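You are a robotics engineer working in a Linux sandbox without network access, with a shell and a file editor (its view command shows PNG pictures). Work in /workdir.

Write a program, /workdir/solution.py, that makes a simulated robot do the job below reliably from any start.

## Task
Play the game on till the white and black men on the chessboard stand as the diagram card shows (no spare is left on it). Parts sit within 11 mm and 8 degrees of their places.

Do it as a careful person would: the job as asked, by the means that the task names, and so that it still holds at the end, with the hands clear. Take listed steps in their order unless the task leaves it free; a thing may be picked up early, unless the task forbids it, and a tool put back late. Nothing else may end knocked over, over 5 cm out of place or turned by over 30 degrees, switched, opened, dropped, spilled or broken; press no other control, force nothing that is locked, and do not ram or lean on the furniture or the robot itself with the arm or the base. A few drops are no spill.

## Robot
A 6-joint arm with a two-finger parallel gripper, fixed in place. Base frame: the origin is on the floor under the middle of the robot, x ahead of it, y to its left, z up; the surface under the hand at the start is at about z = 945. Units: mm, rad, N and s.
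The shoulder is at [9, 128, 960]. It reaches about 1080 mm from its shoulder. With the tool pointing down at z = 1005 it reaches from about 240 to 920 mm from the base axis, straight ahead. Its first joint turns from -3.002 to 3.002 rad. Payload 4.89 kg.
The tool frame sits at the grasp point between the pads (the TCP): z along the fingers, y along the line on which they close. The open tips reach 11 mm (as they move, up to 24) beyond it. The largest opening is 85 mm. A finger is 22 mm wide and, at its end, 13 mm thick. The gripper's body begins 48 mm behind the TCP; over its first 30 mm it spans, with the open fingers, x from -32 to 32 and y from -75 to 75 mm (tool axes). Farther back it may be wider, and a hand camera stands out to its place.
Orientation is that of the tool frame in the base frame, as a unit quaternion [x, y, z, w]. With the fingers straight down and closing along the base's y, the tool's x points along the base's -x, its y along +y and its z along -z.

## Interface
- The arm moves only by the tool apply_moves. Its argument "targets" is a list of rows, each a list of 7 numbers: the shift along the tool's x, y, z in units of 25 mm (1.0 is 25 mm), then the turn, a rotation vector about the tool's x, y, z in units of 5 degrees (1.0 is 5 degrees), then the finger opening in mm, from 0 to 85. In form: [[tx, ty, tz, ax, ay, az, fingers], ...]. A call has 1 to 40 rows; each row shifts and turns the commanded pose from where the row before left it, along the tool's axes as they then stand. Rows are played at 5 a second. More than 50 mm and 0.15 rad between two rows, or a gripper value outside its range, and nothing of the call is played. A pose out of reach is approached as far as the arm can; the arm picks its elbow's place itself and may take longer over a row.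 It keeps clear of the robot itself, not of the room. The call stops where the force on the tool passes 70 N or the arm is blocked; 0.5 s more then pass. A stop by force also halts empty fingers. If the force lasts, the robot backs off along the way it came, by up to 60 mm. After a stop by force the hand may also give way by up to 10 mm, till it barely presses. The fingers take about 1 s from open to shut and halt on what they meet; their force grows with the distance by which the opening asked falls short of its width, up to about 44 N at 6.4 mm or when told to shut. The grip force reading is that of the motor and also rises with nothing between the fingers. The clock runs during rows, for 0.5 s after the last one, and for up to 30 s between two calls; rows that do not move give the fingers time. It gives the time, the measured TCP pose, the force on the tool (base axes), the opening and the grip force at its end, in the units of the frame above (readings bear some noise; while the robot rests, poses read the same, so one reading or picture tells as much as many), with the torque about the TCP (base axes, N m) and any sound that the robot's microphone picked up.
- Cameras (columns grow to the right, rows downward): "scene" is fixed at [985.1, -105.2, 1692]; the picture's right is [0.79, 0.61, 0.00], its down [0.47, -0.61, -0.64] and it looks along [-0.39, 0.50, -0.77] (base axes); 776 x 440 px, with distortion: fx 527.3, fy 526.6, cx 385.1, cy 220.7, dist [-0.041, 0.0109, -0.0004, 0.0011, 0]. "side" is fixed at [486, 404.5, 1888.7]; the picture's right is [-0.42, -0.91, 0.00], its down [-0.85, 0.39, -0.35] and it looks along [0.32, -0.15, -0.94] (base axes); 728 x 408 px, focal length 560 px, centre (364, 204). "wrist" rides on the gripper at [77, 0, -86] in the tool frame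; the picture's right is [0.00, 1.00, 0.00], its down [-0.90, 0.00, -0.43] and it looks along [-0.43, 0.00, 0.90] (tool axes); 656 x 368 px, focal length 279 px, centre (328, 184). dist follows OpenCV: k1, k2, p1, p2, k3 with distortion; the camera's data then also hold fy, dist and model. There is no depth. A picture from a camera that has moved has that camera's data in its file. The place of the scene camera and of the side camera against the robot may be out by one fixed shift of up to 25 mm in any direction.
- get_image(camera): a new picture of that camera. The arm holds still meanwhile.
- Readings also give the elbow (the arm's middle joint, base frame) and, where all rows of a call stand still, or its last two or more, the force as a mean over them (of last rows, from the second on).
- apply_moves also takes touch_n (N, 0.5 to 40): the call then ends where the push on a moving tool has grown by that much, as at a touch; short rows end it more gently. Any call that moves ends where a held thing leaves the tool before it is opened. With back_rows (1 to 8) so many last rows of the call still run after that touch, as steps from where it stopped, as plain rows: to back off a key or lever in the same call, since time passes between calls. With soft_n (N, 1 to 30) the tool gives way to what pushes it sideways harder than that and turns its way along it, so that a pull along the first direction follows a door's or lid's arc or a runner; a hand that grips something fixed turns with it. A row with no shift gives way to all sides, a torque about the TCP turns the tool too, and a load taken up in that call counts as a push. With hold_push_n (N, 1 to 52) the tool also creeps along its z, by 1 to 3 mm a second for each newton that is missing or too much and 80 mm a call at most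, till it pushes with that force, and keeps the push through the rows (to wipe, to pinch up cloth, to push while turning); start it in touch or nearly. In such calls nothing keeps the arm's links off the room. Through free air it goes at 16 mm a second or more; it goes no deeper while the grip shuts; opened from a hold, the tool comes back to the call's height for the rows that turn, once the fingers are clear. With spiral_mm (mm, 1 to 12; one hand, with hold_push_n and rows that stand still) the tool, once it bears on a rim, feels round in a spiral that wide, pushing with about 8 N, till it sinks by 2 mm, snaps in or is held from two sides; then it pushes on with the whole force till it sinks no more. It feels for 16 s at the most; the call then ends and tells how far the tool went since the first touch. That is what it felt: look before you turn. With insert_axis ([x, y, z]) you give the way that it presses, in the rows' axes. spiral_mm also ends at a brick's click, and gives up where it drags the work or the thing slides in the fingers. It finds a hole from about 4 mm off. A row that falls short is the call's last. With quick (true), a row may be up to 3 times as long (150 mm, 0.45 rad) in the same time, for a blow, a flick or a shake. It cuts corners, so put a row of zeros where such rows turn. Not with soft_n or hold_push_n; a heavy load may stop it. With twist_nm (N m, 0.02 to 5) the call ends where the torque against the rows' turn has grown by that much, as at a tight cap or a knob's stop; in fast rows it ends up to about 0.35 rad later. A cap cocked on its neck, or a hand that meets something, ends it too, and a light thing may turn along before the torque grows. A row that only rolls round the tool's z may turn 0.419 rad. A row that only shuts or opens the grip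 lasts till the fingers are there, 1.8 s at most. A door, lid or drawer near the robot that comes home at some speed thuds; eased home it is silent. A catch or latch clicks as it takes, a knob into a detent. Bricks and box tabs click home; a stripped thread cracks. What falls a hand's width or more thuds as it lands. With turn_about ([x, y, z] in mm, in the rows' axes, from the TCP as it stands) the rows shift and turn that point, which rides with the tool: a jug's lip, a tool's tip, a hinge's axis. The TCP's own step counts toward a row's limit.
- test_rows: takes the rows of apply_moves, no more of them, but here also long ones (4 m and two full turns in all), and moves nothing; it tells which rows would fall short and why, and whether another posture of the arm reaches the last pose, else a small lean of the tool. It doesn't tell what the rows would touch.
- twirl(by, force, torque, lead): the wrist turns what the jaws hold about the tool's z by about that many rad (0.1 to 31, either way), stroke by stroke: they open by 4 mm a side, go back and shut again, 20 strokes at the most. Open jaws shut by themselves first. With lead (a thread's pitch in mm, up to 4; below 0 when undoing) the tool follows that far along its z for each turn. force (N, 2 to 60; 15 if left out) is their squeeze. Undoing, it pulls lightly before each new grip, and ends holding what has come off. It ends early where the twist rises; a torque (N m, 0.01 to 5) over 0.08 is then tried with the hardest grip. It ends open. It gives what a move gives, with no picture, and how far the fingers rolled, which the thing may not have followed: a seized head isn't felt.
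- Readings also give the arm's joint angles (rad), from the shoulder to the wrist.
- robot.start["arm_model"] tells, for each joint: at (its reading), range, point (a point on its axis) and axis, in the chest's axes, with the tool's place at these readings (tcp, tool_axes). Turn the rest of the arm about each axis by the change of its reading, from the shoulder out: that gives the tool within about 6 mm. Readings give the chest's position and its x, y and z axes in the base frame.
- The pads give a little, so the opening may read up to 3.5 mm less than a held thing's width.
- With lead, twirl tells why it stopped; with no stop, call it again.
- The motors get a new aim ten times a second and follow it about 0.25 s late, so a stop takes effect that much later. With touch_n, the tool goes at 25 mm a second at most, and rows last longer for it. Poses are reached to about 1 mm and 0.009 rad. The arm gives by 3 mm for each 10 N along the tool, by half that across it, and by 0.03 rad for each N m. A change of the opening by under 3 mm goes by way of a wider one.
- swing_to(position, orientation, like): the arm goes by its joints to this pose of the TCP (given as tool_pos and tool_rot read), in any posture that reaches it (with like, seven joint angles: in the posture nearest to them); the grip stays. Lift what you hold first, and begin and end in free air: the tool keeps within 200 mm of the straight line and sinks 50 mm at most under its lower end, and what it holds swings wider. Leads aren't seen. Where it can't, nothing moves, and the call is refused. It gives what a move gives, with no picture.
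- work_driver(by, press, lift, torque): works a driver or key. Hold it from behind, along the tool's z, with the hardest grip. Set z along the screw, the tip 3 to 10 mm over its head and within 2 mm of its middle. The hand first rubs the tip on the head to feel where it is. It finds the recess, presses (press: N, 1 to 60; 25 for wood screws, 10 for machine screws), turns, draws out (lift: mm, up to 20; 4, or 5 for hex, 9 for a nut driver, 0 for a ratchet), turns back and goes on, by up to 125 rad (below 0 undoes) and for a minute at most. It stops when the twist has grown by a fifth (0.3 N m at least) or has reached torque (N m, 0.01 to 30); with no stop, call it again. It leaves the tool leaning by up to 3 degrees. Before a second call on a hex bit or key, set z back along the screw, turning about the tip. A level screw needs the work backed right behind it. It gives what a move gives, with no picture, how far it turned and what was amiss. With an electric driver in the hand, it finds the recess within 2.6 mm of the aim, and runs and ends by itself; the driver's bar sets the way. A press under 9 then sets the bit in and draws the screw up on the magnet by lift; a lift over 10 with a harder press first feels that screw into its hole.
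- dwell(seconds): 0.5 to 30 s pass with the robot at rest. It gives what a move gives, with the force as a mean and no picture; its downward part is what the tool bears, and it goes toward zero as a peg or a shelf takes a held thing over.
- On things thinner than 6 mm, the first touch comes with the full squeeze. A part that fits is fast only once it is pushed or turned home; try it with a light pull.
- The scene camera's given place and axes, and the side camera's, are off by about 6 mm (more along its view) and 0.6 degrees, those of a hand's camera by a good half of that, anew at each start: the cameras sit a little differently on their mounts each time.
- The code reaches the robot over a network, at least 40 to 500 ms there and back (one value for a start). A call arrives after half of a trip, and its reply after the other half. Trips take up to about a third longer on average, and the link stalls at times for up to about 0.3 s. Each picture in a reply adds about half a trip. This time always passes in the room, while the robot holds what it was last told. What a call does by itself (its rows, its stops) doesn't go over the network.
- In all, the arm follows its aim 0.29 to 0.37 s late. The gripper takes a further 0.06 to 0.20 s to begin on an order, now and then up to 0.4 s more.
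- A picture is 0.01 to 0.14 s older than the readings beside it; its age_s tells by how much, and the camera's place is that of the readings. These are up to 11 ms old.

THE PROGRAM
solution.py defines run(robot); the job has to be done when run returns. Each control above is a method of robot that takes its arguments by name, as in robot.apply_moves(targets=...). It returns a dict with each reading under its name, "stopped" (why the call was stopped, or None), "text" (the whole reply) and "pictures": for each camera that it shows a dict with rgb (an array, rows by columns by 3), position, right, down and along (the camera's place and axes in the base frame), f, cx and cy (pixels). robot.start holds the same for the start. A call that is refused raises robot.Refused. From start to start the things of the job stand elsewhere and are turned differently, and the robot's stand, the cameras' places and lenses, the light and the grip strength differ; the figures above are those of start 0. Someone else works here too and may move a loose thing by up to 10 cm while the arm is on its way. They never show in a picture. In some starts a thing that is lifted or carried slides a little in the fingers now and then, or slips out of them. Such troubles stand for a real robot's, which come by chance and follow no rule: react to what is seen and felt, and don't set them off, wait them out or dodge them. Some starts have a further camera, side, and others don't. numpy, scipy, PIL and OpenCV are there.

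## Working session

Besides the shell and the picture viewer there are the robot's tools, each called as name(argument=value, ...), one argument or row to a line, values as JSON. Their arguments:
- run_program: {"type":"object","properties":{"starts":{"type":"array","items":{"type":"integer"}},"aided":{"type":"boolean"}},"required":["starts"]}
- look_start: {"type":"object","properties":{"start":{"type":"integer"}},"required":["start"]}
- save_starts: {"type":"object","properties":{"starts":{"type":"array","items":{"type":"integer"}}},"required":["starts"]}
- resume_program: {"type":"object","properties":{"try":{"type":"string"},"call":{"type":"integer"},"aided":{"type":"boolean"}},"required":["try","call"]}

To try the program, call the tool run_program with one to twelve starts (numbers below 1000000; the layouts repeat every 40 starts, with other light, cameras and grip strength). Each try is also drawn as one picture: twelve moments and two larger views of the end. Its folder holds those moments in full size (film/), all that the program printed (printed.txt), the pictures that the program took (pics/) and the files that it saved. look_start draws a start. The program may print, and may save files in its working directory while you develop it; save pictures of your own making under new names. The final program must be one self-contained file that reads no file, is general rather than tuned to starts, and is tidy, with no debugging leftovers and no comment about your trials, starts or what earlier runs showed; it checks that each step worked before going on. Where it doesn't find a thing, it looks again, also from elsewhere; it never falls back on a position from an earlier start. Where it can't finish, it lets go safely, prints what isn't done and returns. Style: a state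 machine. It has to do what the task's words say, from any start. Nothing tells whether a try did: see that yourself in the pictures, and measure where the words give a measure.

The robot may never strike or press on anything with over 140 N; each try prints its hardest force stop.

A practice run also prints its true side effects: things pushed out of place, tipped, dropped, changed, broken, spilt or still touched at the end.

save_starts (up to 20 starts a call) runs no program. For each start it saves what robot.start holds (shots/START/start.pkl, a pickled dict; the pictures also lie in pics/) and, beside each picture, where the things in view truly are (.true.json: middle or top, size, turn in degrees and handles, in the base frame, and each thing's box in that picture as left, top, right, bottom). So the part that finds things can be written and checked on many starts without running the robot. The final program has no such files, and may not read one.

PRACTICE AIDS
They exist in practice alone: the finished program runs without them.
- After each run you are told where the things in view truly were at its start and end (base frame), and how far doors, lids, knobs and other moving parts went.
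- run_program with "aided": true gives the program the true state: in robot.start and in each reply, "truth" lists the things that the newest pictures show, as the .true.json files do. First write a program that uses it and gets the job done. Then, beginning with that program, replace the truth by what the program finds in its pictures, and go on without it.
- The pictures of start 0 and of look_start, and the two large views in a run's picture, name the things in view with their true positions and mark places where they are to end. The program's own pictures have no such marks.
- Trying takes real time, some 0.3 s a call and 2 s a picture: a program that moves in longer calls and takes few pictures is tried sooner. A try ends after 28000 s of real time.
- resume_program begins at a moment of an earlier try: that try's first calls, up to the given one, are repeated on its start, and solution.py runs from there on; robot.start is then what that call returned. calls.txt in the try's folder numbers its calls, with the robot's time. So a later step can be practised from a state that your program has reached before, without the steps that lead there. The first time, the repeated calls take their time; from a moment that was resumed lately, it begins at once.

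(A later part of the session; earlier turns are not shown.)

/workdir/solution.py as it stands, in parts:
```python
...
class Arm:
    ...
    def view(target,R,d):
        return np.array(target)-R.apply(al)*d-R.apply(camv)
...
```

View /workdir/v/a.png

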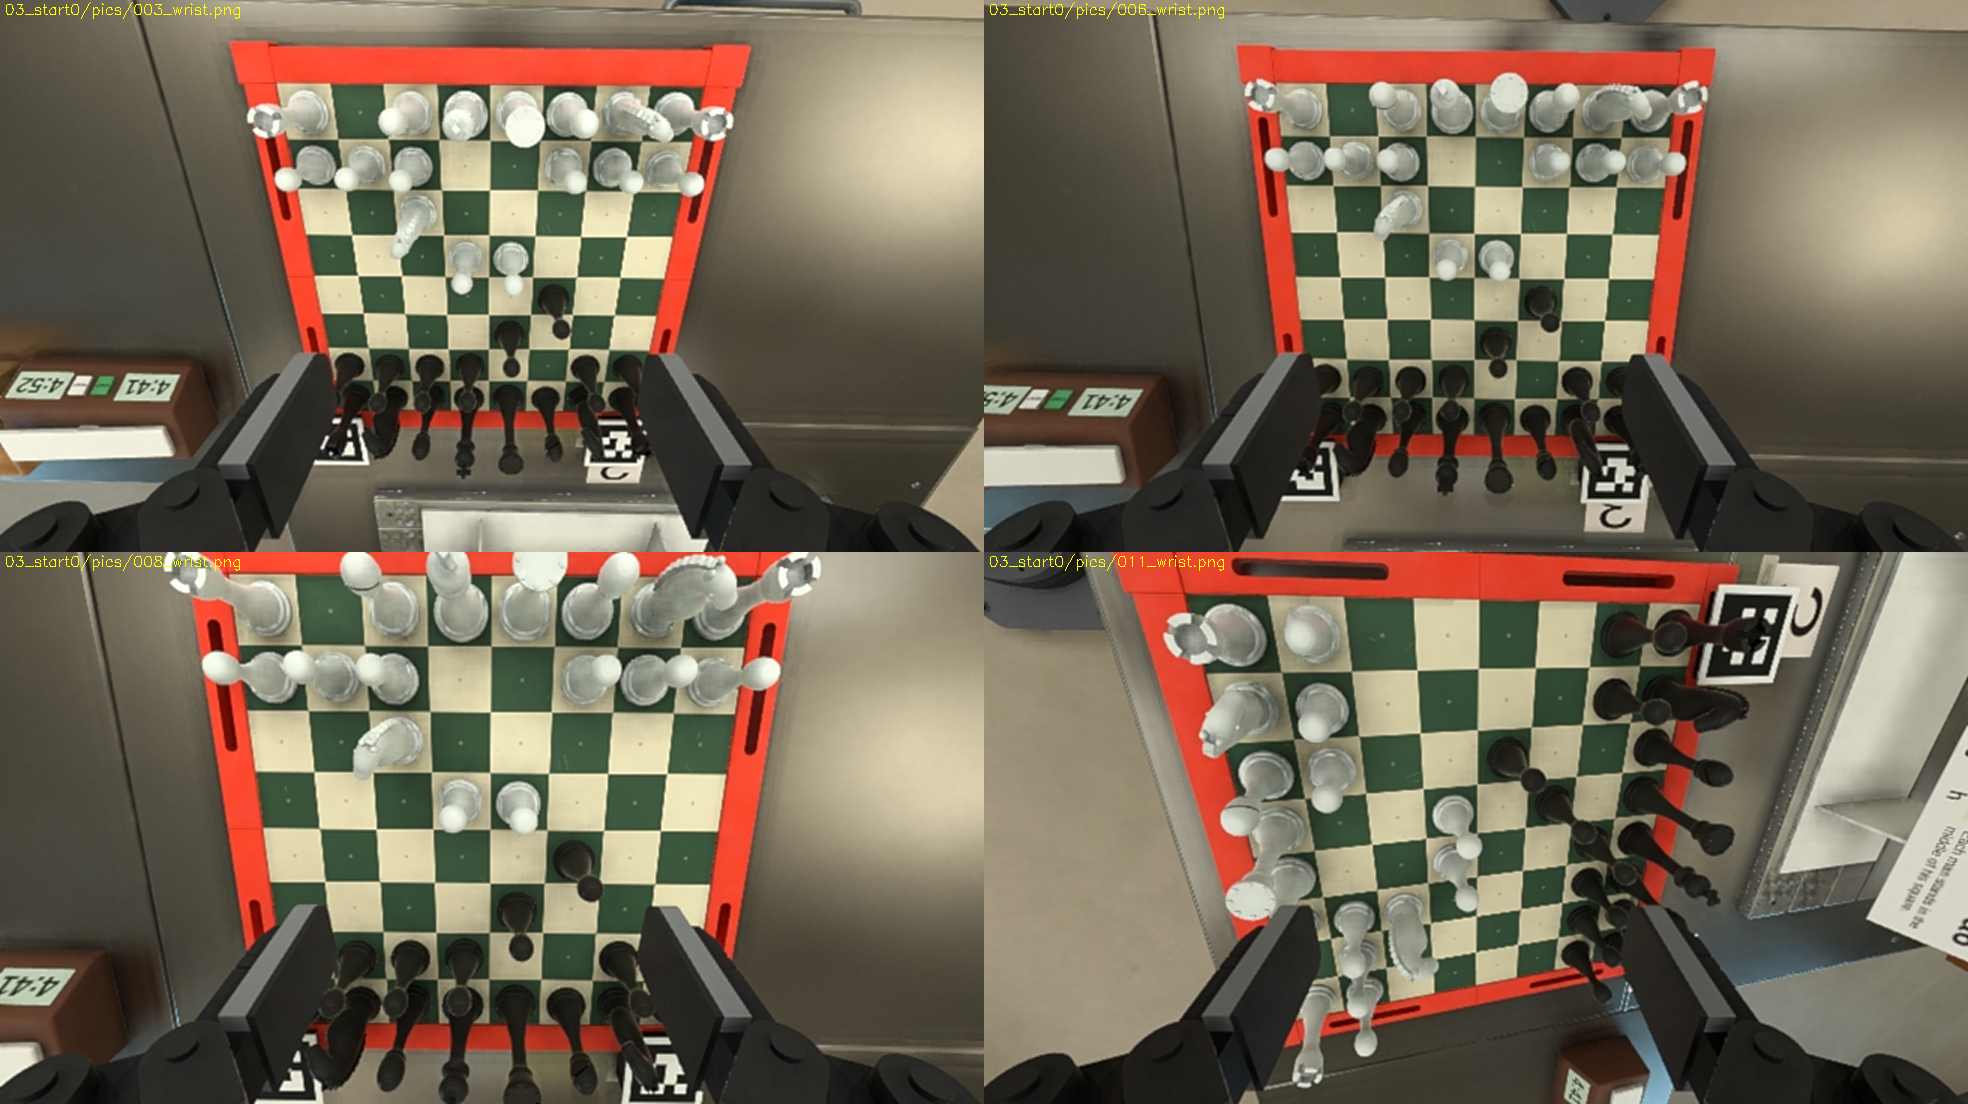

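View /workdir/v/b.png

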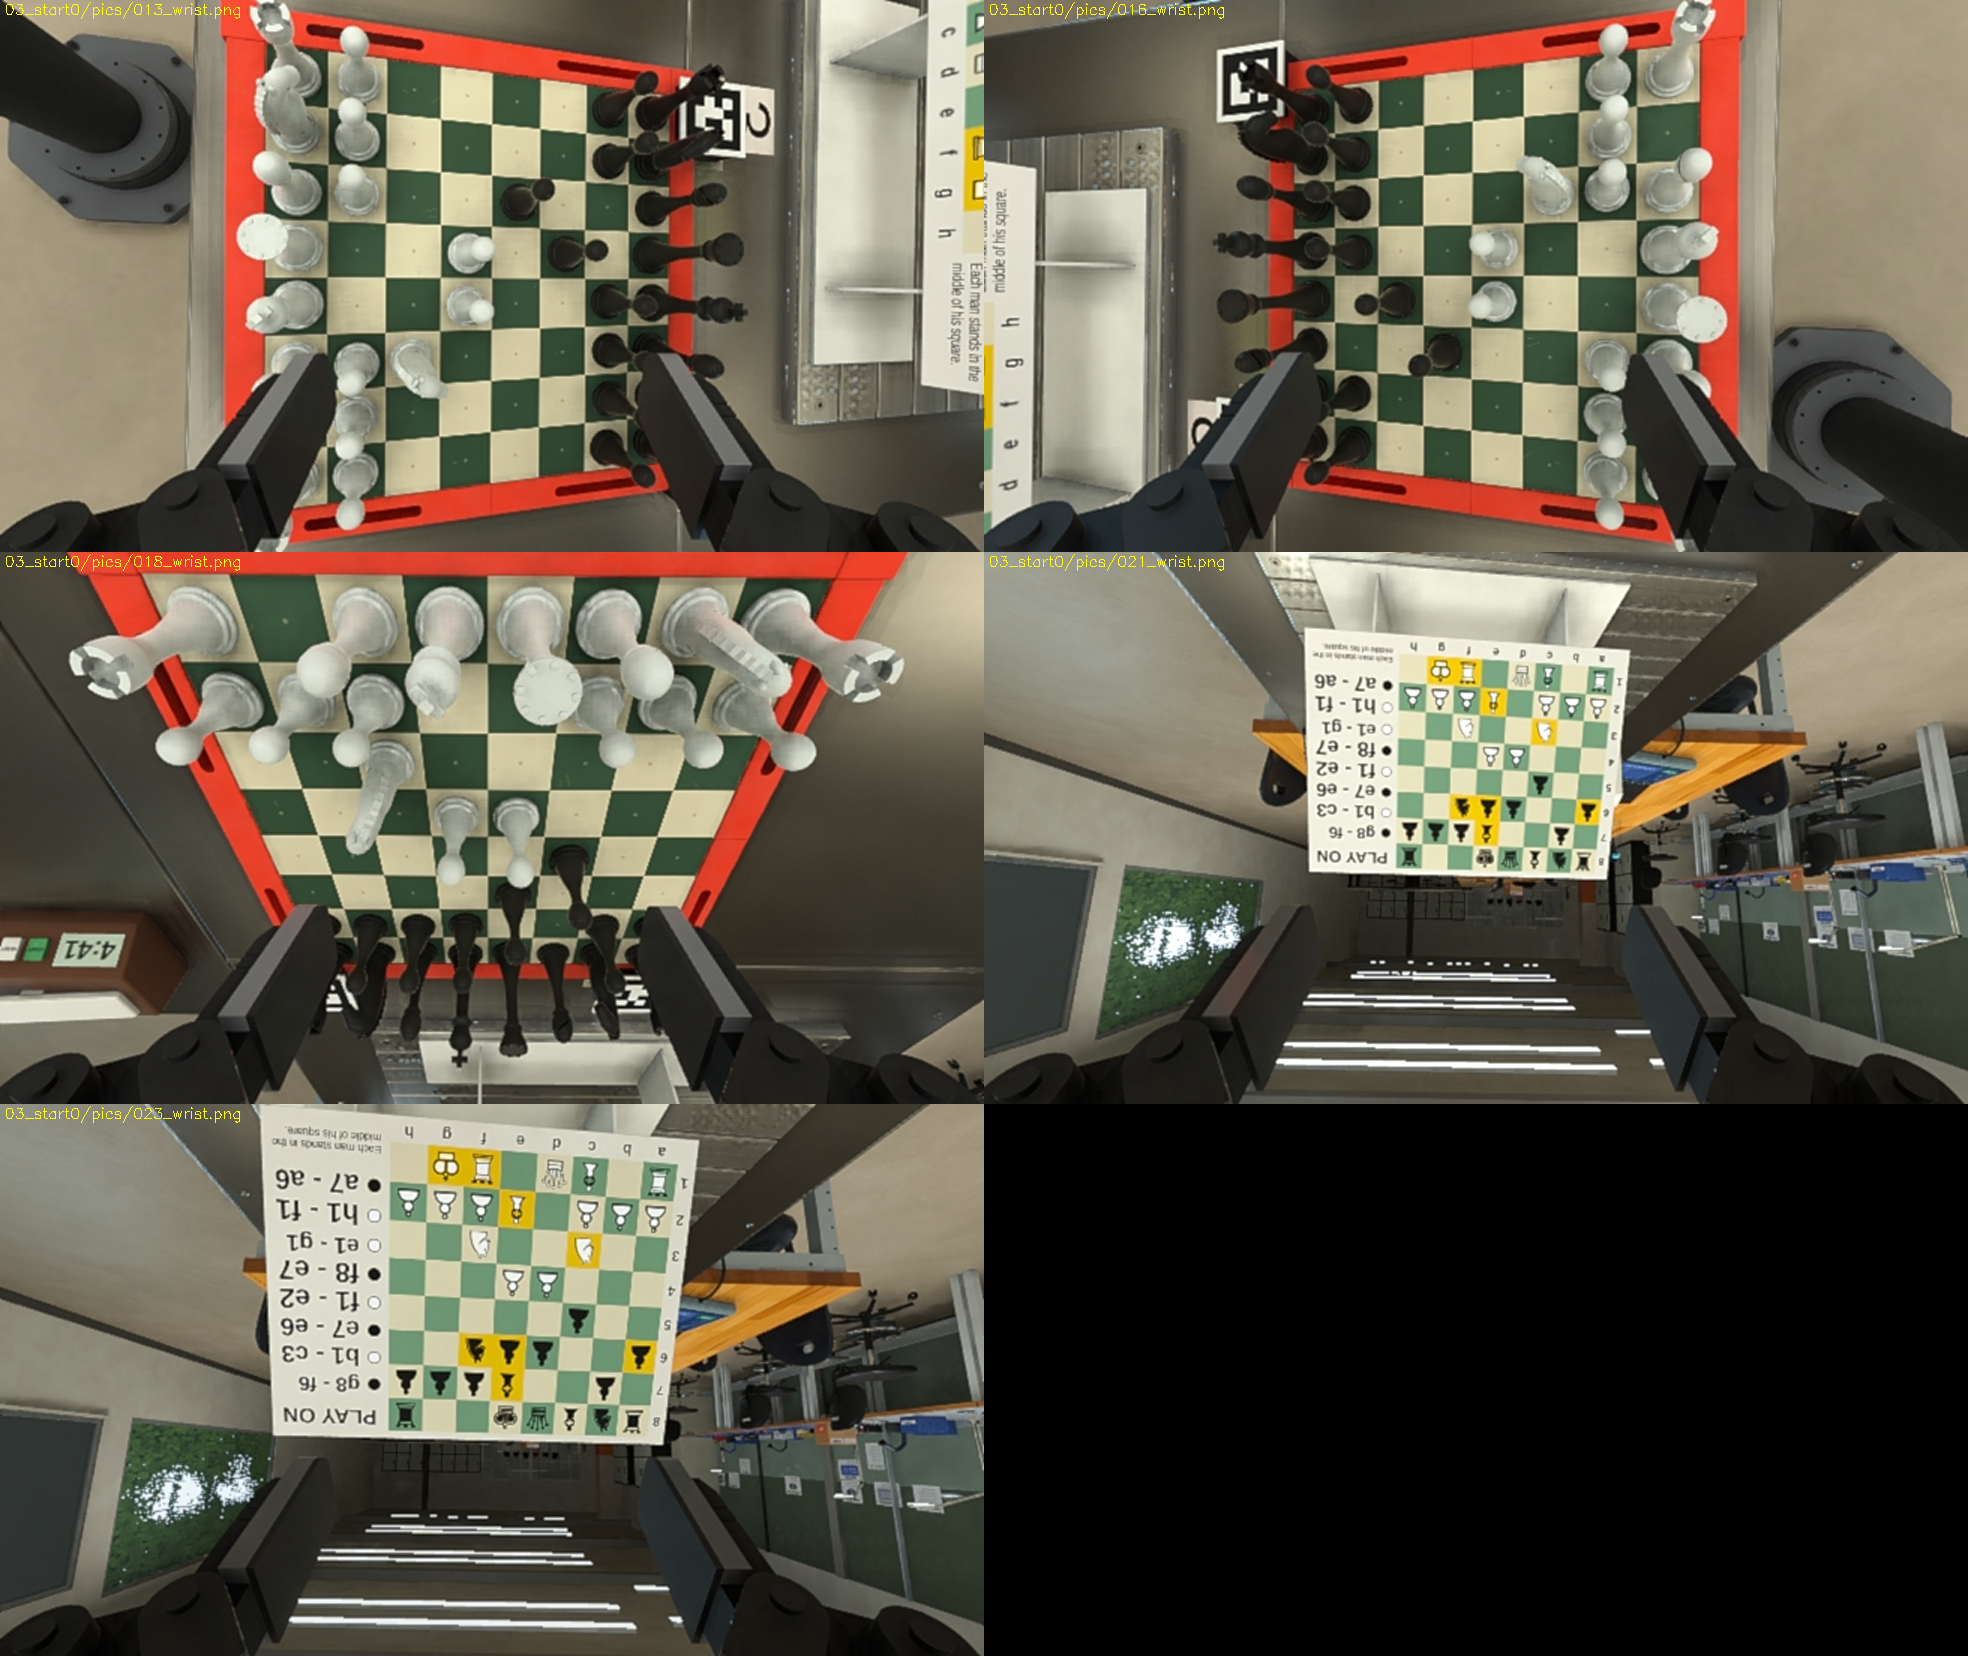

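```bash
cd /workdir; mkdir -p parts; cat > parts/p10_camera.py <<'E'
# ---------------------------------------------------------------- geometry

def unit(v):
    return np.asarray(v, float) / np.linalg.norm(v)


def frame(rotation, origin):
    """The 4 x 4 matrix of a frame with these axes (columns) and this origin."""
    pose = np.eye(4)
    pose[:3, :3], pose[:3, 3] = rotation, origin
    return pose


def turn(axis, degrees):
    return Rotation.from_euler(axis, degrees, degrees=True).as_matrix()


def nudge(six):
    """A frame from a shift (mm) and a rotation vector (rad)."""
    return frame(Rotation.from_rotvec(six[3:]).as_matrix(), six[:3])


def carry(pose, points):
    return np.asarray(points, float) @ pose[:3, :3].T + pose[:3, 3]


def angle_between(a, b):
    """The turn, in rad, that takes one frame's axes to the other's."""
    return Rotation.from_matrix(a[:3, :3].T @ b[:3, :3]).magnitude()


def warp(homography, points):
    points = np.asarray(points, float)
    out = points @ homography[:, :2].T + homography[:, 2]
    return out[..., :2] / out[..., 2:]


def sample(image, points):
    """Bilinear samples at pixel places (..., 2); the border is repeated."""
    points = np.asarray(points, np.float32)
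    flat = points.reshape(-1, 2)
    padded = np.zeros((-(-len(flat) // 1024) * 1024, 2), np.float32)
    padded[:len(flat)] = flat
    out = cv2.remap(image, padded.reshape(-1, 1024, 2), None, cv2.INTER_LINEAR,
                    borderMode=cv2.BORDER_REPLICATE)
    return out.reshape(len(padded), -1)[:len(flat)].reshape(points.shape[:-1] + image.shape[2:])


class View:
    """A picture without lens distortion, and the pose of its camera."""

    def __init__(self, picture):
        self.lens = np.array([[picture["f"], 0, picture["cx"] - 0.5],
                              [0, picture.get("fy", picture["f"]), picture["cy"] - 0.5],
                              [0, 0, 1.0]])
        rgb = np.ascontiguousarray(picture["rgb"])
        if picture.get("dist") is not None:
            rgb = cv2.undistort(rgb, self.lens, np.asarray(picture["dist"], float))
        self.rgb = rgb.astype(np.float32)
        self.size = np.array(rgb.shape[1::-1])
        axes = np.column_stack([picture[k] for k in ("right", "down", "along")])
        self.given = frame(Rotation.from_matrix(axes).as_matrix(), picture["position"])
        self.pose = self.given.copy()

    def project(self, points, pose=None):
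        pose = self.pose if pose is None else pose
        local = (np.asarray(points, float) - pose[:3, 3]) @ pose[:3, :3]
        return (local[..., :2] / np.maximum(local[..., 2:], 1.0) * self.lens[[0, 1], [0, 1]]
                + self.lens[:2, 2])

    def rays(self, pixels):
        flat = (np.asarray(pixels, float) - self.lens[:2, 2]) / self.lens[[0, 1], [0, 1]]
        return flat @ self.pose[:3, :2].T + self.pose[:3, 2]

    def on_level(self, pixels, height):
        """Where these pixels' rays meet the level plane at this height."""
        rays = self.rays(pixels)
        reach = (height - self.pose[2, 3]) / np.minimum(rays[..., 2:], -1e-3)
        return self.pose[:3, 3] + rays * reach

    def holds(self, pixels, margin=0):
        return np.all((pixels >= margin) & (pixels <= self.size - 1 - margin), axis=-1)


# ---------------------------------------------------------------- chequered grids

def find_crossings(view, sigma=1.4):
    """Pixels where four squares meet, clearest first, with the two edge directions of each."""
    level = cv2.GaussianBlur(view.rgb[..., 0], (0, 0), sigma)
    gy, gx = np.gradient(level)
    (gxy, gxx), gyy = np.gradient(gx), np.gradient(gy, axis=0)
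    saddle = np.sqrt(np.maximum(gxy ** 2 - gxx * gyy, 0)) * sigma ** 2 / (level + 15)
    rows, cols = np.nonzero((saddle == cv2.dilate(saddle, np.ones((5, 5)))) & (saddle > 0.03))
    points = np.column_stack([cols, rows]).astype(float)
    start, slopes = points.copy(), np.dstack([gx, gy, gxx, gxy, gyy])
    if len(points) == 0:
        return points, np.zeros((0, 2, 2))
    for _ in range(4):
        x, y, xx, xy, yy = sample(slopes, points).T
        det = np.minimum(xx * yy - xy ** 2, -1e-6)
        points -= np.clip(np.column_stack([yy * x - xy * y, xx * y - xy * x]) / det[:, None], -1, 1)
    around = np.arange(16) * np.pi / 8
    ring = sample(level, points[:, None] + 2.2 * sigma * np.column_stack([np.cos(around), np.sin(around)]))
    even = (ring[:, :8] + ring[:, 8:]).std(axis=1)
    odd = np.sqrt(((ring[:, :8] - ring[:, 8:]) ** 2).mean(axis=1))
    good = (odd < 0.35 * even) & (np.abs(points - start).max(axis=1) < 1.6) & view.holds(points, 5)
    axis = 0.5 * np.arctan2(2 * xy, xx - yy)
    spread = np.hypot(xx - yy, 2 * xy) + 1e-9
    half = 0.5 * np.arccos(np.clip(-(xx + yy) / spread, -1, 1))
    angles = np.column_stack([axis + half, axis - half])
    order = [k for k in np.argsort(-saddle[rows, cols]) if good[k]]
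    return points[order], np.dstack([np.cos(angles), np.sin(angles)])[order]


def grow_lattice(points, edges, seed):
    """The crossings on one lattice with the seed, as {(i, j): index}."""
    offsets = points - points[seed]
    lengths = np.linalg.norm(offsets, axis=1) + 1e-9
    steps = []
    for edge in edges[seed]:
        inline = np.nonzero((np.abs(offsets @ edge) > 0.97 * lengths) & (lengths > 6))[0]
        if len(inline) == 0:
            return {}
        steps.append(offsets[inline[np.argmin(lengths[inline])]])
    if np.linalg.det(steps) < 0:
        steps.reverse()
    if np.linalg.det(steps) < 30:
        return {}
    mapping = np.vstack([np.column_stack([*steps, points[seed]]), [0, 0, 1]])
    tree, nodes = cKDTree(points), {(0, 0): seed}
    for reach in (1, 1, 1, 1, 2, 2, 2, 3):
        near = np.array(sorted({(i + a, j + b) for i, j in nodes
                                for a in range(-reach, reach + 1) for b in range(-reach, reach + 1)}))
        found = tree.query(warp(mapping, near))[1]
        miss = np.linalg.norm(warp(np.linalg.inv(mapping), points[found]) - near, axis=1)
        hit = miss < (0.16 if len(nodes) < 8 else 0.08)
        nodes = {tuple(node): k for node, k in zip(near[hit], found[hit])}
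        grid = np.column_stack([near[hit], np.ones(hit.sum())])
        if len(nodes) < 4 or np.linalg.matrix_rank(grid) < 3:
            return {}
        mapping = np.vstack([np.linalg.lstsq(grid, points[found[hit]], rcond=None)[0].T, [0, 0, 1]])
        if len(nodes) >= 8:
            fitted = cv2.findHomography(near[hit].astype(float), points[found[hit]])[0]
            mapping = mapping if fitted is None else fitted
        if abs(np.linalg.det(mapping)) < 1e-6:
            return {}
    return nodes


def log_colour(rgb):
    """Brightness and two colour differences (green - red, green - blue), on a log scale."""
    r, g, b = np.moveaxis(np.log(np.asarray(rgb, np.float32) + 12), -1, 0)
    return np.stack([g, g - r, g - b], axis=-1)


class Grid:
    """An 8 x 8 green and cream pattern in a picture. The mapping takes squares to pixels."""

    def __init__(self, view, nodes, pixels, dark, light):
        self.view, self.nodes, self.pixels, self.dark, self.light = view, nodes, pixels, dark, light
        self.mapping = cv2.findHomography(nodes, pixels)[0]

    def turned(self):
        """The same pattern, counted from its next corner."""
        nodes = np.column_stack([self.nodes[:, 1], 8 - self.nodes[:, 0]])
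        return Grid(self.view, nodes, self.pixels, self.dark, self.light)

    def pose(self, square):
        """The frame at the pattern's middle, its z toward the camera."""
        points = np.column_stack([(self.nodes - 4) * square, np.zeros(len(self.nodes))])
        _, rvec, tvec = cv2.solvePnP(points, self.pixels, self.view.lens, None, flags=cv2.SOLVEPNP_IPPE)
        rvec, tvec = cv2.solvePnPRefineLM(points, self.pixels, self.view.lens, None, rvec, tvec)
        return self.view.pose @ nudge(np.concatenate([tvec.ravel(), rvec.ravel()]))


def frame_lattice(view, nodes, pixels):
    """The Grid, with a dark first square, to which these crossings belong, or None."""
    mapping = cv2.findHomography(nodes, pixels)[0]
    if mapping is None or np.ptp(nodes, axis=0).min() < 2:
        return None
    colours = log_colour(view.rgb)
    corners = np.array([[1, 1], [-1, -1], [1, -1], [-1, 1]]) * 0.17
    beside = sample(colours, warp(mapping, nodes[:, None] + corners))
    parity = np.floor(nodes[:, None] + corners).sum(axis=-1) % 2
    tones = [np.median(beside[parity == k], axis=0) for k in (0, 1)]
    dark = int(tones[1][0] < tones[0][0])
    if tones[dark][1] - tones[1 - dark][1] < 0.1:
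        return None
    low = np.median(nodes, axis=0).astype(int) - 8
    cells = np.dstack(np.mgrid[:16, :16]) + low
    within = np.dstack(np.meshgrid(*[np.linspace(0.1, 0.9, 7)] * 2)).reshape(-1, 2)
    spots = warp(mapping, cells[:, :, None] + within)
    expected = np.array(tones)[cells.sum(axis=-1) % 2][:, :, None]
    error = (sample(colours, spots) - expected) / [0.4, 0.1, 0.1]
    alike = np.minimum((np.linalg.norm(error, axis=-1) < 1.2).mean(axis=-1), 0.3)
    weight = np.where(cells.sum(axis=-1) % 2 == dark, 1.0, 0.4)
    alike = np.where(view.holds(spots).mean(axis=-1) > 0.5, alike, 0.15) * weight
    totals = np.lib.stride_tricks.sliding_window_view(alike, (8, 8)).sum(axis=(2, 3))
    nodes = nodes - low - np.unravel_index(np.argmax(totals), totals.shape)
    first_is_dark = (low.sum() + sum(np.unravel_index(np.argmax(totals), totals.shape))) % 2 == dark
    inner = np.all((nodes >= 1) & (nodes <= 7), axis=1)
    if inner.sum() < 9:
        return None
    grid = Grid(view, nodes[inner][:, ::-1].copy(), pixels[inner], tones[dark], tones[1 - dark])
    if grid.mapping is None:
        return None
    return grid if first_is_dark else grid.turned()


def find_grids(view):
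    """All green and cream chequered patterns in a picture, the best seen first."""
    points, edges = find_crossings(view)
    lattices = [grow_lattice(points, edges, seed) for seed in range(min(len(points), 80))]
    grids, used = [], set()
    for nodes in sorted(lattices, key=len, reverse=True):
        if len(nodes) >= 9 and used.isdisjoint(nodes.values()):
            grid = frame_lattice(view, np.array(list(nodes), float), points[list(nodes.values())])
            if grid is not None:
                grids.append(grid)
                used.update(nodes.values())
    return grids


E
cat > parts/p00_head.py <<'E'
import itertools

import cv2
import numpy as np
from scipy.optimize import least_squares, linear_sum_assignment
from scipy.spatial import cKDTree
from scipy.spatial.transform import Rotation


E
cat > dev.py <<'E'
import glob,pickle,json,time
for _f in sorted(glob.glob('/workdir/parts/p*.py')): exec(compile(open(_f).read(),_f,'exec'))
np.set_printoptions(precision=2,suppress=True,linewidth=200)
def start(i): return pickle.load(open(f'/workdir/shots/{i}/start.pkl','rb'))
def truth(i): return json.load(open(f'/workdir/shots/{i}/pics/000_scene.true.json'))['things']
def loadpic(f):
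    p=json.load(open(f[:-4]+'.json')); p['rgb']=cv2.imread(f)[...,::-1].copy(); return p
def save(f,rgb): cv2.imwrite(f,np.clip(rgb,0,255).astype(np.uint8)[...,::-1])
E
cat > t1.py <<'E'
from dev import *
for i in range(30):
    s=start(i); t=truth(i); a1=np.array(t[0]['centre'])-[0,0,36]
    out=[]
    for c,p in s['pictures'].items():
        t0=time.process_time(); v=View(p); gs=find_grids(v)
        for g in gs:
            P=g.pose(39)
            if P[2,2]>0.9: out.append(f'{c[:2]} B n={len(g.nodes)} {(P[:3,3]-a1-[193,4,0]).round().astype(int)}')
            else:
                P=g.pose(35); out.append(f'{c[:2]} C n={len(g.nodes)} {(P[:3,3]-a1-[350,370,200]).round().astype(int)} nz={P[2,2]:.2f}')
    print(i,' | '.join(out), round(time.process_time()-t0,2))
E
python3 t1.py
```

```text
0 sc C n=26 [-165 -354 -130] nz=0.85 | wr B n=27 [-2 -2  7] | si B n=46 [11 -6  3] 0.54
1 sc C n=29 [-23 202 -64] nz=0.34 | sc B n=21 [-9 14 14] | wr B n=18 [48 53  4] | si B n=43 [0 9 2] | si C n=33 [ 40  89 -96] nz=0.34 0.61
2 sc B n=45 [-10  10   5] | wr B n=20 [ 0 -6  6] | si B n=40 [ 0  9 14] | si C n=29 [  87  107 -127] nz=0.34 0.63
3 sc B n=39 [-5  9  1] | wr B n=17 [-8  6  1] | si B n=42 [-16   9   7] 0.35
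4 sc B n=43 [-5 -3 12] | sc C n=35 [116 -25 -31] nz=0.34 | wr B n=19 [-5  6  4] | si B n=48 [ -8 -12  14] 0.47
5 sc C n=36 [ 45 145 -45] nz=0.34 | sc B n=26 [ 0 -8  4] | wr B n=25 [-3 -2 -2] | si B n=48 [ -5 -10  12] | si C n=32 [ 28  58 -87] nz=0.34 0.61
6 sc C n=36 [118  -5 -76] nz=0.34 | sc B n=24 [ -6 -19 -10] | wr B n=23 [ 1 -1  8] | si B n=41 [ -4 -11   6] | si C n=31 [ 33  60 -95] nz=0.34 0.61
7 sc C n=24 [-188 -365 -139] nz=0.84 | si B n=42 [-15 -18   7] | si C n=34 [  60   56 -148] nz=0.35 0.41
8 sc B n=44 [ -7 -17   9] | wr B n=24 [-1 -6 -3] | si C n=23 [-217 -403 -108] nz=0.77 0.6
9 sc C n=20 [-246 -335 -322] nz=0.68 | sc C n=27 [-19 137 -73] nz=0.33 | si C n=36 [ 74  42 -87] nz=0.35 | si B n=34 [ -5 -17  12] 0.44
10 sc B n=38 [-13  -4  10] | si B n=35 [-12 -11   7] 0.39
11 sc B n=40 [-8  6  8] | wr B n=37 [-3 -1 -4] | si C n=24 [-137 -366 -107] nz=0.45 | si C n=35 [  9  60 -86] nz=0.34 0.67
12 sc B n=37 [-5 -5 13] | si B n=44 [-12  11   5] 0.58
13 sc B n=40 [-12   8  -7] | wr B n=24 [ 2 -2 -5] | si B n=48 [-5 12  8] | si C n=29 [ 27  76 -92] nz=0.34 0.63
14 sc C n=32 [  14  165 -106] nz=0.34 | sc B n=31 [ 8 -8  7] | wr B n=35 [ 0  1 -5] | si C n=24 [-206 -299  -86] nz=0.64 | si C n=36 [  58   36 -150] nz=0.34 0.73
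15 sc C n=31 [  3 190 -88] nz=0.34 | sc B n=30 [-3 15  4] | si C n=21 [-145 -343 -104] nz=0.72 | si C n=32 [ 27  99 -86] nz=0.34 0.54
16 sc C n=36 [ 60 142 -50] nz=0.34 | sc B n=32 [19  0  8] | wr B n=22 [-3 -3  1] | si B n=45 [6 7 6] 0.6
17 sc C n=34 [ 51 144 -38] nz=0.34 | sc B n=29 [8 1 7] | wr B n=16 [49 56 10] | si C n=28 [-166 -344 -120] nz=0.56 0.53
18 sc C n=36 [132  -9 -49] nz=0.34 | sc B n=17 [-17 -12   0] | wr B n=19 [-4 -1  0] | si C n=26 [-223 -341 -116] nz=0.61 0.54
19 sc C n=35 [ 40 105 -57] nz=0.34 | sc B n=31 [ 12 -23  14] | si C n=12 [-135 -399 -149] nz=0.73 0.47
20 sc B n=36 [ 7  3 11] | sc C n=36 [139 -15 -46] nz=0.34 | wr B n=25 [ 1 -2  7] | si C n=35 [102  69 -80] nz=0.34 | si B n=30 [ 8 -1 14] 0.54
21 sc B n=25 [ 37 -35  -1] | wr B n=32 [ 1 -4 -1] | si B n=38 [-10  -1  20] | si C n=36 [  76   59 -129] nz=0.34 0.56
22 sc C n=36 [145  28 -71] nz=0.34 | sc B n=31 [-6 -8  3] | wr B n=26 [-2 -1  5] | si B n=48 [-12 -16  12] | si C n=33 [ 60  81 -88] nz=0.34 0.63
23 sc C n=36 [ 14 154 -42] nz=0.34 | sc B n=26 [9 2 8] | wr B n=22 [-2  4 -7] | si B n=42 [-2 10 11] | si C n=35 [ 42  78 -88] nz=0.34 0.62
24 sc C n=24 [-203 -380 -130] nz=0.88 | wr B n=22 [-1 -7 11] | si B n=45 [-8 10 10] | si C n=27 [ 26  92 -89] nz=0.34 0.69
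25 sc C n=36 [  2 171 -23] nz=0.33 | sc B n=25 [-1 14  9] | wr B n=23 [-1  3  4] | si B n=46 [ 4  0 12] | si C n=29 [ 49  63 -93] nz=0.34 0.79
26 sc C n=21 [-127 -402 -128] nz=0.84 | wr B n=22 [ 2 -2  2] | si C n=9 [-262 -483 -109] nz=0.78 0.47
27 sc C n=35 [  1 139 -35] nz=0.35 | sc B n=24 [-15 -35   2] | si C n=23 [-177 -350 -107] nz=0.52 0.57
28 sc C n=33 [  5 187 -38] nz=0.33 | sc B n=28 [-11  16  11] | wr B n=19 [ 0 -5 -6] | si C n=29 [-180 -369 -116] nz=0.51 | si C n=31 [ 27  92 -96] nz=0.34 0.47
29 sc C n=35 [ -1 136 -30] nz=0.34 | sc B n=26 [ 10 -10   3] | wr B n=23 [-5 -2  3] | si B n=47 [  8 -10  14] 0.51
```

```bash
cd /workdir; cat > t2.py <<'E'
from dev import *
ims=[]
for i,c in [(0,'scene'),(8,'side')]:
    v=View(start(i)['pictures'][c]); pts,ed=find_crossings(v)
    L=[grow_lattice(pts,ed,s) for s in range(min(len(pts),80))]
    print(len(pts),[len(l) for l in L])
    im=cv2.resize(v.rgb,None,fx=1.3,fy=1.3)
    for p in pts: cv2.circle(im,tuple((p*1.3).round().astype(int)),2,(0,0,255),-1)
    b=max(L,key=len); print(sorted((int(a),int(b_)) for a,b_ in b))
    for k in b.values(): cv2.circle(im,tuple((pts[k]*1.3).round().astype(int)),4,(255,0,255),1)
    ims.append(im[:530,:940])
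save('v/a.png',np.hstack(ims))
E
python3 t2.py
```

```text
233 [0, 9, 0, 0, 0, 0, 0, 0, 5, 0, 12, 45, 46, 49, 45, 0, 13, 45, 8, 46, 0, 14, 7, 8, 45, 0, 45, 40, 45, 0, 0, 45, 46, 45, 45, 43, 45, 0, 45, 7, 0, 46, 9, 0, 46, 45, 0, 19, 50, 45, 45, 0, 45, 0, 0, 45, 45, 45, 45, 0, 0, 0, 0, 0, 0, 14, 0, 0, 0, 0, 8, 8, 0, 0, 0, 7, 0, 0, 0, 41]
[(-7, 2), (-6, -3), (-6, -2), (-6, -1), (-6, 0), (-6, 1), (-6, 2), (-5, 3), (-4, -3), (-4, -2), (-4, -1), (-4, 0), (-4, 1), (-4, 2), (-3, -3), (-3, 2), (-2, -3), (-2, -2), (-2, 0), (-2, 1), (-2, 2), (-2, 3), (0, -3), (0, -2), (0, -1), (0, 0), (0, 1), (0, 2), (2, -3), (2, -2), (2, -1), (2, 0), (2, 1), (2, 3), (4, -3), (4, -2), (4, -1), (4, 0), (4, 1), (4, 2), (4, 3), (5, 3), (6, -3), (6, -2), (6, -1), (6, 0), (6, 1), (6, 2), (6, 5), (9, 5)]
266 [0, 0, 0, 0, 0, 8, 10, 0, 11, 9, 49, 26, 44, 0, 44, 0, 44, 44, 44, 0, 44, 44, 0, 0, 11, 0, 44, 44, 44, 0, 44, 0, 43, 44, 0, 0, 44, 44, 49, 44, 0, 44, 0, 44, 0, 10, 44, 44, 44, 44, 44, 44, 50, 44, 44, 44, 10, 0, 7, 15, 0, 7, 0, 0, 0, 0, 0, 0, 0, 0, 0, 0, 0, 0, 0, 0, 0, 10, 0, 0]
[(-11, 5), (-8, -1), (-8, 0), (-8, 1), (-8, 2), (-8, 3), (-8, 4), (-8, 5), (-6, 0), (-6, 1), (-6, 2), (-6, 3), (-6, 4), (-6, 5), (-5, -1), (-4, -1), (-4, 0), (-4, 2), (-4, 3), (-4, 4), (-4, 5), (-2, -1), (-2, 1), (-2, 2), (-2, 3), (-2, 4), (-2, 5), (-1, -1), (-1, 5), (0, 0), (0, 1), (0, 2), (0, 3), (0, 4), (0, 5), (1, -1), (1, 0), (2, -1), (2, 0), (2, 1), (2, 2), (2, 4), (2, 5), (4, 0), (4, 1), (4, 2), (4, 3), (4, 4), (4, 5), (5, 0)]
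```

View /workdir/v/a.png

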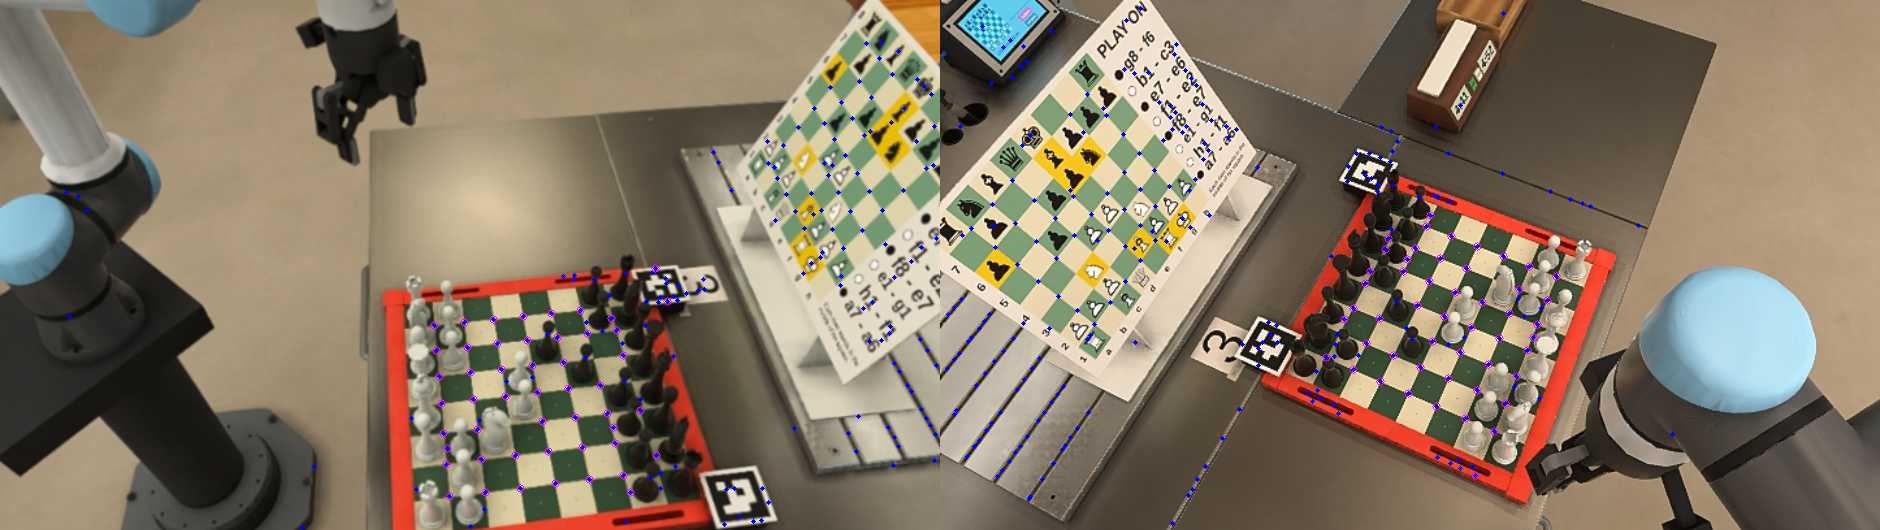

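```bash
cd /workdir; python3 - <<'E'
s=open('parts/p10_camera.py').read()
a=s.index('def find_crossings'); b=s.index('def log_colour')
new='''def find_crossings(view, sigma=1.4):
    """Pixels where four squares meet, clearest first, and the brightness curvature at each."""
    level = cv2.GaussianBlur(view.rgb[..., 0], (0, 0), sigma)
    gy, gx = np.gradient(level)
    (gxy, gxx), gyy = np.gradient(gx), np.gradient(gy, axis=0)
    saddle = np.sqrt(np.maximum(gxy ** 2 - gxx * gyy, 0)) * sigma ** 2 / (level + 15)
    rows, cols = np.nonzero((saddle == cv2.dilate(saddle, np.ones((5, 5)))) & (saddle > 0.03))
    points = np.column_stack([cols, rows]).astype(float)
    start, slopes = points.copy(), np.dstack([gx, gy, gxx, gxy, gyy])
    if len(points) == 0:
        return points, np.zeros((0, 2, 2))
    for _ in range(4):
        x, y, xx, xy, yy = sample(slopes, points).T
        det = np.minimum(xx * yy - xy ** 2, -1e-6)
        points -= np.clip(np.column_stack([yy * x - xy * y, xx * y - xy * x]) / det[:, None], -1, 1)
    around = np.arange(16) * np.pi / 8
    ring = sample(level, points[:, None] + 2.2 * sigma * np.column_stack([np.cos(around), np.sin(around)]))
    even = (ring[:, :8] + ring[:, 8:]).std(axis=1)
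    odd = np.sqrt(((ring[:, :8] - ring[:, 8:]) ** 2).mean(axis=1))
    good = ((odd < 0.35 * even) & (np.abs(xx + yy) < 0.7 * np.hypot(xx - yy, 2 * xy))
            & (np.abs(points - start).max(axis=1) < 1.6) & view.holds(points, 5))
    order = [k for k in np.argsort(-saddle[rows, cols]) if good[k]]
    return points[order], np.column_stack([xx, xy, xy, yy]).reshape(-1, 2, 2)[order]


def grow_lattice(points, bends, seed):
    """The crossings on one chequered lattice with the seed, as {(i, j): index}."""
    offsets = points - points[seed]
    lengths = np.linalg.norm(offsets, axis=1)
    opposite = (np.einsum("kab,ab->k", bends, bends[seed]) < 0) & (lengths > 6)
    (falling, rising), axes = np.linalg.eigh(bends[seed])
    steps = []
    for side in (1, -1):
        edge = unit(axes @ [np.sqrt(rising), side * np.sqrt(-falling)])
        inline = np.nonzero(opposite & (np.abs(offsets @ edge) > 0.96 * lengths))[0]
        if len(inline) == 0:
            return {}
        steps.append(offsets[inline[np.argmin(lengths[inline])]])
    if np.linalg.det(steps) < 0:
        steps.reverse()
    if np.linalg.det(steps) < 30:
        return {}
    mapping = np.vstack([np.column_stack([*steps, points[seed]]), [0, 0, 1]])
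    polarity = np.sign(steps[0] @ bends[seed] @ steps[1])
    tree, nodes = cKDTree(points), {(0, 0): seed}
    for reach in (1, 1, 1, 1, 2, 2, 2, 3):
        near = np.array(sorted({(i + a, j + b) for i, j in nodes
                                for a in range(-reach, reach + 1) for b in range(-reach, reach + 1)}))
        found = tree.query(np.nan_to_num(warp(mapping, near)))[1]
        miss = np.linalg.norm(warp(np.linalg.inv(mapping), points[found]) - near, axis=1)
        local = warp(mapping, near[:, None] + 0.1 * np.eye(2)) - warp(mapping, near[:, None])
        bend = local @ bends[found] @ local.transpose(0, 2, 1)
        cross = bend[:, 0, 1] * polarity * (1 - 2 * (near.sum(axis=1) % 2))
        hit = (miss < (0.16 if len(nodes) < 8 else 0.08)) & (cross > 0.4 * np.linalg.norm(bend, axis=(1, 2)))
        nodes = {tuple(node): k for node, k in zip(near[hit], found[hit])}
        grid = np.column_stack([near[hit], np.ones(hit.sum())])
        if len(nodes) < 4 or np.linalg.matrix_rank(grid) < 3:
            return {}
        mapping = np.vstack([np.linalg.lstsq(grid, points[found[hit]], rcond=None)[0].T, [0, 0, 1]])
        if len(nodes) >= 8:
            fitted = cv2.findHomography(near[hit].astype(float), points[found[hit]])[0]
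            mapping = mapping if fitted is None else fitted
        if abs(np.linalg.det(mapping)) < 1e-6:
            return {}
    return nodes


'''
s=s[:a]+new+s[b:]
s=s.replace("points, edges = find_crossings(view)","points, bends = find_crossings(view)").replace("grow_lattice(points, edges, seed) for","grow_lattice(points, bends, seed) for")
open('parts/p10_camera.py','w').write(s)
E
python3 t1.py
```

```text
0 sc B n=44 [12  5  8] | sc C n=35 [  8 119 -62] nz=0.34 | wr B n=27 [-2 -2  7] | si B n=46 [11 -6  3] | si C n=35 [ 80  28 -98] nz=0.34 0.83
1 sc C n=29 [-23 202 -64] nz=0.34 | sc B n=21 [-9 14 14] | wr B n=18 [48 53  4] | si B n=43 [0 9 2] | si C n=33 [ 40  89 -96] nz=0.34 0.71
2 sc B n=45 [-10  10   5] | wr B n=20 [ 0 -6  6] | si B n=40 [ 0  9 14] | si C n=29 [  87  107 -127] nz=0.34 0.88
3 sc B n=39 [-5  9  1] | sc C n=35 [-27 170 -52] nz=0.34 | wr B n=17 [-8  6  1] | si B n=42 [-16   9   7] | si C n=36 [ 57  82 -90] nz=0.34 0.8
4 sc B n=43 [-5 -3 12] | sc C n=35 [116 -25 -31] nz=0.34 | wr B n=19 [-5  6  4] | si B n=48 [ -8 -12  14] | si C n=36 [ 42  44 -89] nz=0.34 0.84
5 sc C n=36 [ 45 145 -45] nz=0.34 | sc B n=26 [ 0 -8  4] | wr B n=25 [-3 -2 -2] | si B n=48 [ -5 -10  12] | si C n=32 [ 28  58 -87] nz=0.34 0.74
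6 sc C n=36 [118  -5 -76] nz=0.34 | sc B n=24 [ -6 -19 -10] | wr B n=23 [ 1 -1  8] | si B n=41 [ -4 -11   6] | si C n=31 [ 33  60 -95] nz=0.34 0.77
7 sc B n=42 [ -5 -10   5] | sc C n=35 [-14 107 -65] nz=0.34 | si B n=42 [-15 -18   8] | si C n=34 [  60   56 -148] nz=0.35 0.76
8 sc B n=44 [ -7 -17   9] | sc C n=35 [-17  99 -58] nz=0.35 | wr B n=24 [-1 -6 -3] | si B n=44 [-17 -14   7] | si C n=36 [ 71  11 -92] nz=0.35 0.79
9 sc B n=30 [ 20 -25  12] | sc C n=27 [-19 137 -73] nz=0.33 | si B n=34 [ -5 -17  12] | si C n=36 [ 74  42 -87] nz=0.35 0.57
10 sc B n=38 [-13  -4  10] | sc C n=35 [ -4 116 -63] nz=0.34 | si B n=35 [-12 -11   7] | si C n=36 [ 85  32 -92] nz=0.35 0.6
11 sc B n=40 [-8  6  8] | sc C n=34 [-36 134 -40] nz=0.33 | wr B n=37 [-3 -1 -4] | si B n=47 [-9 17 12] | si C n=35 [  9  60 -86] nz=0.34 0.84
12 sc B n=37 [-5 -5 13] | sc C n=31 [ -1 124 -51] nz=0.34 | si B n=44 [-12  11   5] | si C n=35 [ 70  43 -93] nz=0.34 0.81
13 sc B n=40 [-12   8  -7] | sc C n=34 [-29 138 -67] nz=0.35 | wr B n=24 [ 2 -2 -5] | si B n=48 [-5 12  8] | si C n=29 [ 27  76 -92] nz=0.34 0.59
14 sc C n=32 [  14  165 -106] nz=0.34 | sc B n=31 [ 8 -8  7] | wr B n=35 [ 0  1 -5] | si B n=43 [ 3 12  5] | si C n=36 [  58   36 -150] nz=0.34 0.64
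15 sc C n=31 [  3 190 -88] nz=0.34 | sc B n=28 [-3 11  8] | si B n=41 [-3 16 10] | si C n=32 [ 27  99 -86] nz=0.34 0.67
16 sc C n=36 [ 60 142 -50] nz=0.34 | sc B n=32 [19  0  8] | wr B n=22 [-3 -3  1] | si B n=45 [6 7 6] | si C n=35 [139  34 -95] nz=0.34 0.63
17 sc C n=34 [ 51 144 -38] nz=0.34 | sc B n=28 [8 0 8] | wr B n=16 [49 56 10] | si B n=49 [ 8 15  5] | si C n=35 [ 76  78 -96] nz=0.34 0.62
18 sc C n=36 [132  -9 -49] nz=0.34 | sc B n=17 [-17 -12   0] | wr B n=19 [-4 -1  0] | si B n=44 [-11 -10  16] | si C n=36 [ 52  47 -80] nz=0.34 0.73
19 sc C n=35 [ 40 105 -57] nz=0.34 | sc B n=31 [ 12 -23  14] | si B n=31 [ 9 -6 12] | si C n=28 [ 94  52 -87] nz=0.34 0.32
20 sc B n=36 [ 7  3 11] | sc C n=36 [139 -15 -46] nz=0.34 | wr B n=25 [ 1 -2  7] | si C n=35 [102  69 -80] nz=0.34 | si B n=30 [ 8 -1 14] 0.63
21 sc B n=44 [-20  17  17] | sc C n=35 [ 89  17 -52] nz=0.34 | wr B n=32 [ 1 -4 -1] | si B n=38 [-10  -1  20] | si C n=36 [  76   59 -129] nz=0.34 0.8
22 sc C n=36 [145  28 -71] nz=0.34 | sc B n=31 [-6 -8  3] | wr B n=26 [-2 -1  5] | si B n=48 [-12 -16  12] | si C n=33 [ 60  81 -88] nz=0.34 0.79
23 sc C n=36 [ 14 154 -42] nz=0.34 | sc B n=26 [9 2 8] | wr B n=22 [-2  4 -7] | si B n=42 [-2 10 11] | si C n=35 [ 42  78 -88] nz=0.34 0.85
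24 sc B n=44 [-2  2 17] | sc C n=34 [-38 136 -47] nz=0.34 | wr B n=22 [-1 -7 11] | si B n=45 [-8 10 10] | si C n=27 [ 26  92 -89] nz=0.34 0.76
25 sc C n=36 [  2 171 -23] nz=0.33 | sc B n=24 [-1 13 10] | wr B n=23 [-1  3  4] | si B n=46 [ 4  0 12] | si C n=29 [ 49  63 -93] nz=0.34 0.93
26 sc B n=47 [ 6 -4  6] | sc C n=35 [-12 108 -58] nz=0.34 | wr B n=22 [ 2 -2  2] | si B n=44 [-3 -8  6] | si C n=36 [ 75  19 -91] nz=0.34 0.91
27 sc C n=35 [  1 139 -35] nz=0.35 | sc B n=24 [-15 -35   2] | si B n=49 [14 -5  6] | si C n=32 [ 52  61 -94] nz=0.34 0.52
28 sc C n=33 [  5 187 -38] nz=0.33 | sc B n=28 [-11  16  11] | wr B n=19 [ 0 -5 -6] | si B n=49 [-11   9   8] | si C n=31 [ 27  92 -96] nz=0.34 0.81
29 sc C n=35 [ -1 136 -30] nz=0.34 | sc B n=26 [ 10 -10   3] | wr B n=23 [-5 -2  3] | si B n=47 [  8 -10  14] | si C n=34 [ 71  26 -86] nz=0.34 0.71
```

```bash
cd /workdir; cat > t3.py <<'E'
from dev import *
log=pickle.load(open('runs/003_start0/log.pkl','rb'))
print(log[0][1].keys(), log[0][1]['text'])
t=truth(0); P=np.array([x['centre'] for x in t])
sq=np.array([[0,0],[1,0],[2,0],[3,0],[4,0],[5,0],[7,0],[0,1],[1,1],[2,1],[5,1],[6,1],[7,1],[5,2],[3,3],[4,3]])-3.5
B0=frame(turn('z',-43.8),[745,258,963])
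gs=[]
for n,o in log[:7]:
    v=View(o['pictures']['wrist']); g=find_grids(v)[0]
    if (g.pose(39)[:3,0]@B0[:3,0])<0: g=g.turned().turned()
    print(n,len(g.nodes),g.pose(39)[:3,3],g.pose(39)[:3,0]); gs.append(g)
def res(x,free):
    B=B0@nudge(x[:6]); r=[]
    for g in gs:
        pts=carry(B,np.c_[(g.nodes-4)*x[12],np.zeros(len(g.nodes))])
        uv=g.view.project(pts,g.view.given@nudge(x[6:12]))
        uv=(uv-g.view.lens[:2,2])*(1+x[13]*free)+g.view.lens[:2,2]+x[14:16]*free
        r.append((uv-g.pixels).ravel())
    return np.concatenate(r+[x[13:]*1e-3])
for free in (0,1):
    r=least_squares(res,np.r_[np.zeros(12),39,0,0,0],args=(free,),loss='soft_l1',f_scale=0.3)
    x=r.x; B=B0@nudge(x[:6]); np.set_printoptions(precision=3)
    print('board',B[:3,3],np.degrees(x[3:6]),'mount',x[6:9],np.degrees(x[9:12]),'sq',x[12],x[13:],'rms',r.fun.std(),np.abs(r.fun).max())
    print((carry(np.linalg.inv(B),P)[:,:2]-sq*x[12]).T.round(1), (carry(np.linalg.inv(B),P)[:,:2]-sq*x[12]).mean(0))
    if not free: pickle.dump((B,nudge(x[6:12]),x[12]),open('cal003.pkl','wb')); M=nudge(x[6:12])
cs=[]
for n,o in log[7:]:
    v=View(o['pictures']['wrist']); v.pose=v.given@M; g=find_grids(v)[0]; cs.append(g); print(len(g.nodes),g.pose(30)[:3,3],g.pose(30)[:3,2], v.pose[:3,3])
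for s in (28,29,30,31,32): print(s,cs[0].pose(s)[:3,3]-cs[1].pose(s)[:3,3])
E
python3 t3.py
```

```text
dict_keys(['stopped', 'text', 'taken', 'truth', 'pictures']) taken
b0 43 [745.89 254.61 969.23] [ 0.72 -0.7   0.  ]
b1 46 [746.92 255.36 969.29] [ 0.72 -0.7   0.  ]
b2 38 [719.93 227.88 969.55] [ 0.7   0.72 -0.  ]
b3 44 [742.57 257.58 968.78] [ 0.72 -0.7  -0.  ]
b4 45 [744.97 255.29 968.82] [ 0.72 -0.7  -0.  ]
b5 44 [746.52 257.86 969.82] [ 0.72 -0.7   0.  ]
b6 29 [717.92 225.99 968.3 ] [ 0.7   0.72 -0.  ]
board [746.846 257.964 962.899] [-0.386 -1.054  2.828] mount [ -0.154  -1.837 -15.327] [-0.247  0.273 -3.15 ] sq 41.545496970950175 [0. 0. 0.] rms 45.33849864161562 252.32724643823678
[[  1.6  -3.8  -3.   -6.3  -8.9 -11.2 -16.6   2.9   1.5  -1.2  -7.1 -12.8 -13.3  -5.    0.9  -1.1]
 [ 14.4  14.   11.    9.7   7.6   4.9   0.9  13.9  10.4   8.3   2.8  -0.4  -1.9   0.1   1.6  -1.2]] [-5.213  6.   ]
board [746.755 258.005 963.313] [-0.406 -1.156  3.069] mount [ -0.913  -2.497 -17.337] [ 0.113 -0.045 -3.393] sq 42.09125512122905 [-0.008 -2.129 -2.402] rms 45.301241120404036 252.7016366551809
[[  3.1  -2.9  -2.6  -6.5  -9.6 -12.4 -19.    4.6   2.6  -0.6  -8.2 -14.4 -15.5  -5.9   1.3  -1.3]
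 [ 16.9  16.3  13.2  11.7   9.5   6.6   2.3  15.9  12.2  10.    4.    0.6  -1.    0.7   1.9  -1. ]] [-5.464  7.485]
36 [ 890.989  603.448 1179.892] [-0.671 -0.661  0.335] [ 612.141  233.563 1333.693]
36 [ 892.525  604.321 1179.483] [-0.669 -0.665  0.334] [ 689.437  322.565 1314.387]
28 [-6.587 -6.748  1.669]
29 [-4.061 -3.811  1.039]
30 [-1.536 -0.873  0.409]
31 [ 0.989  2.065 -0.221]
32 [ 3.515  5.002 -0.851]
```

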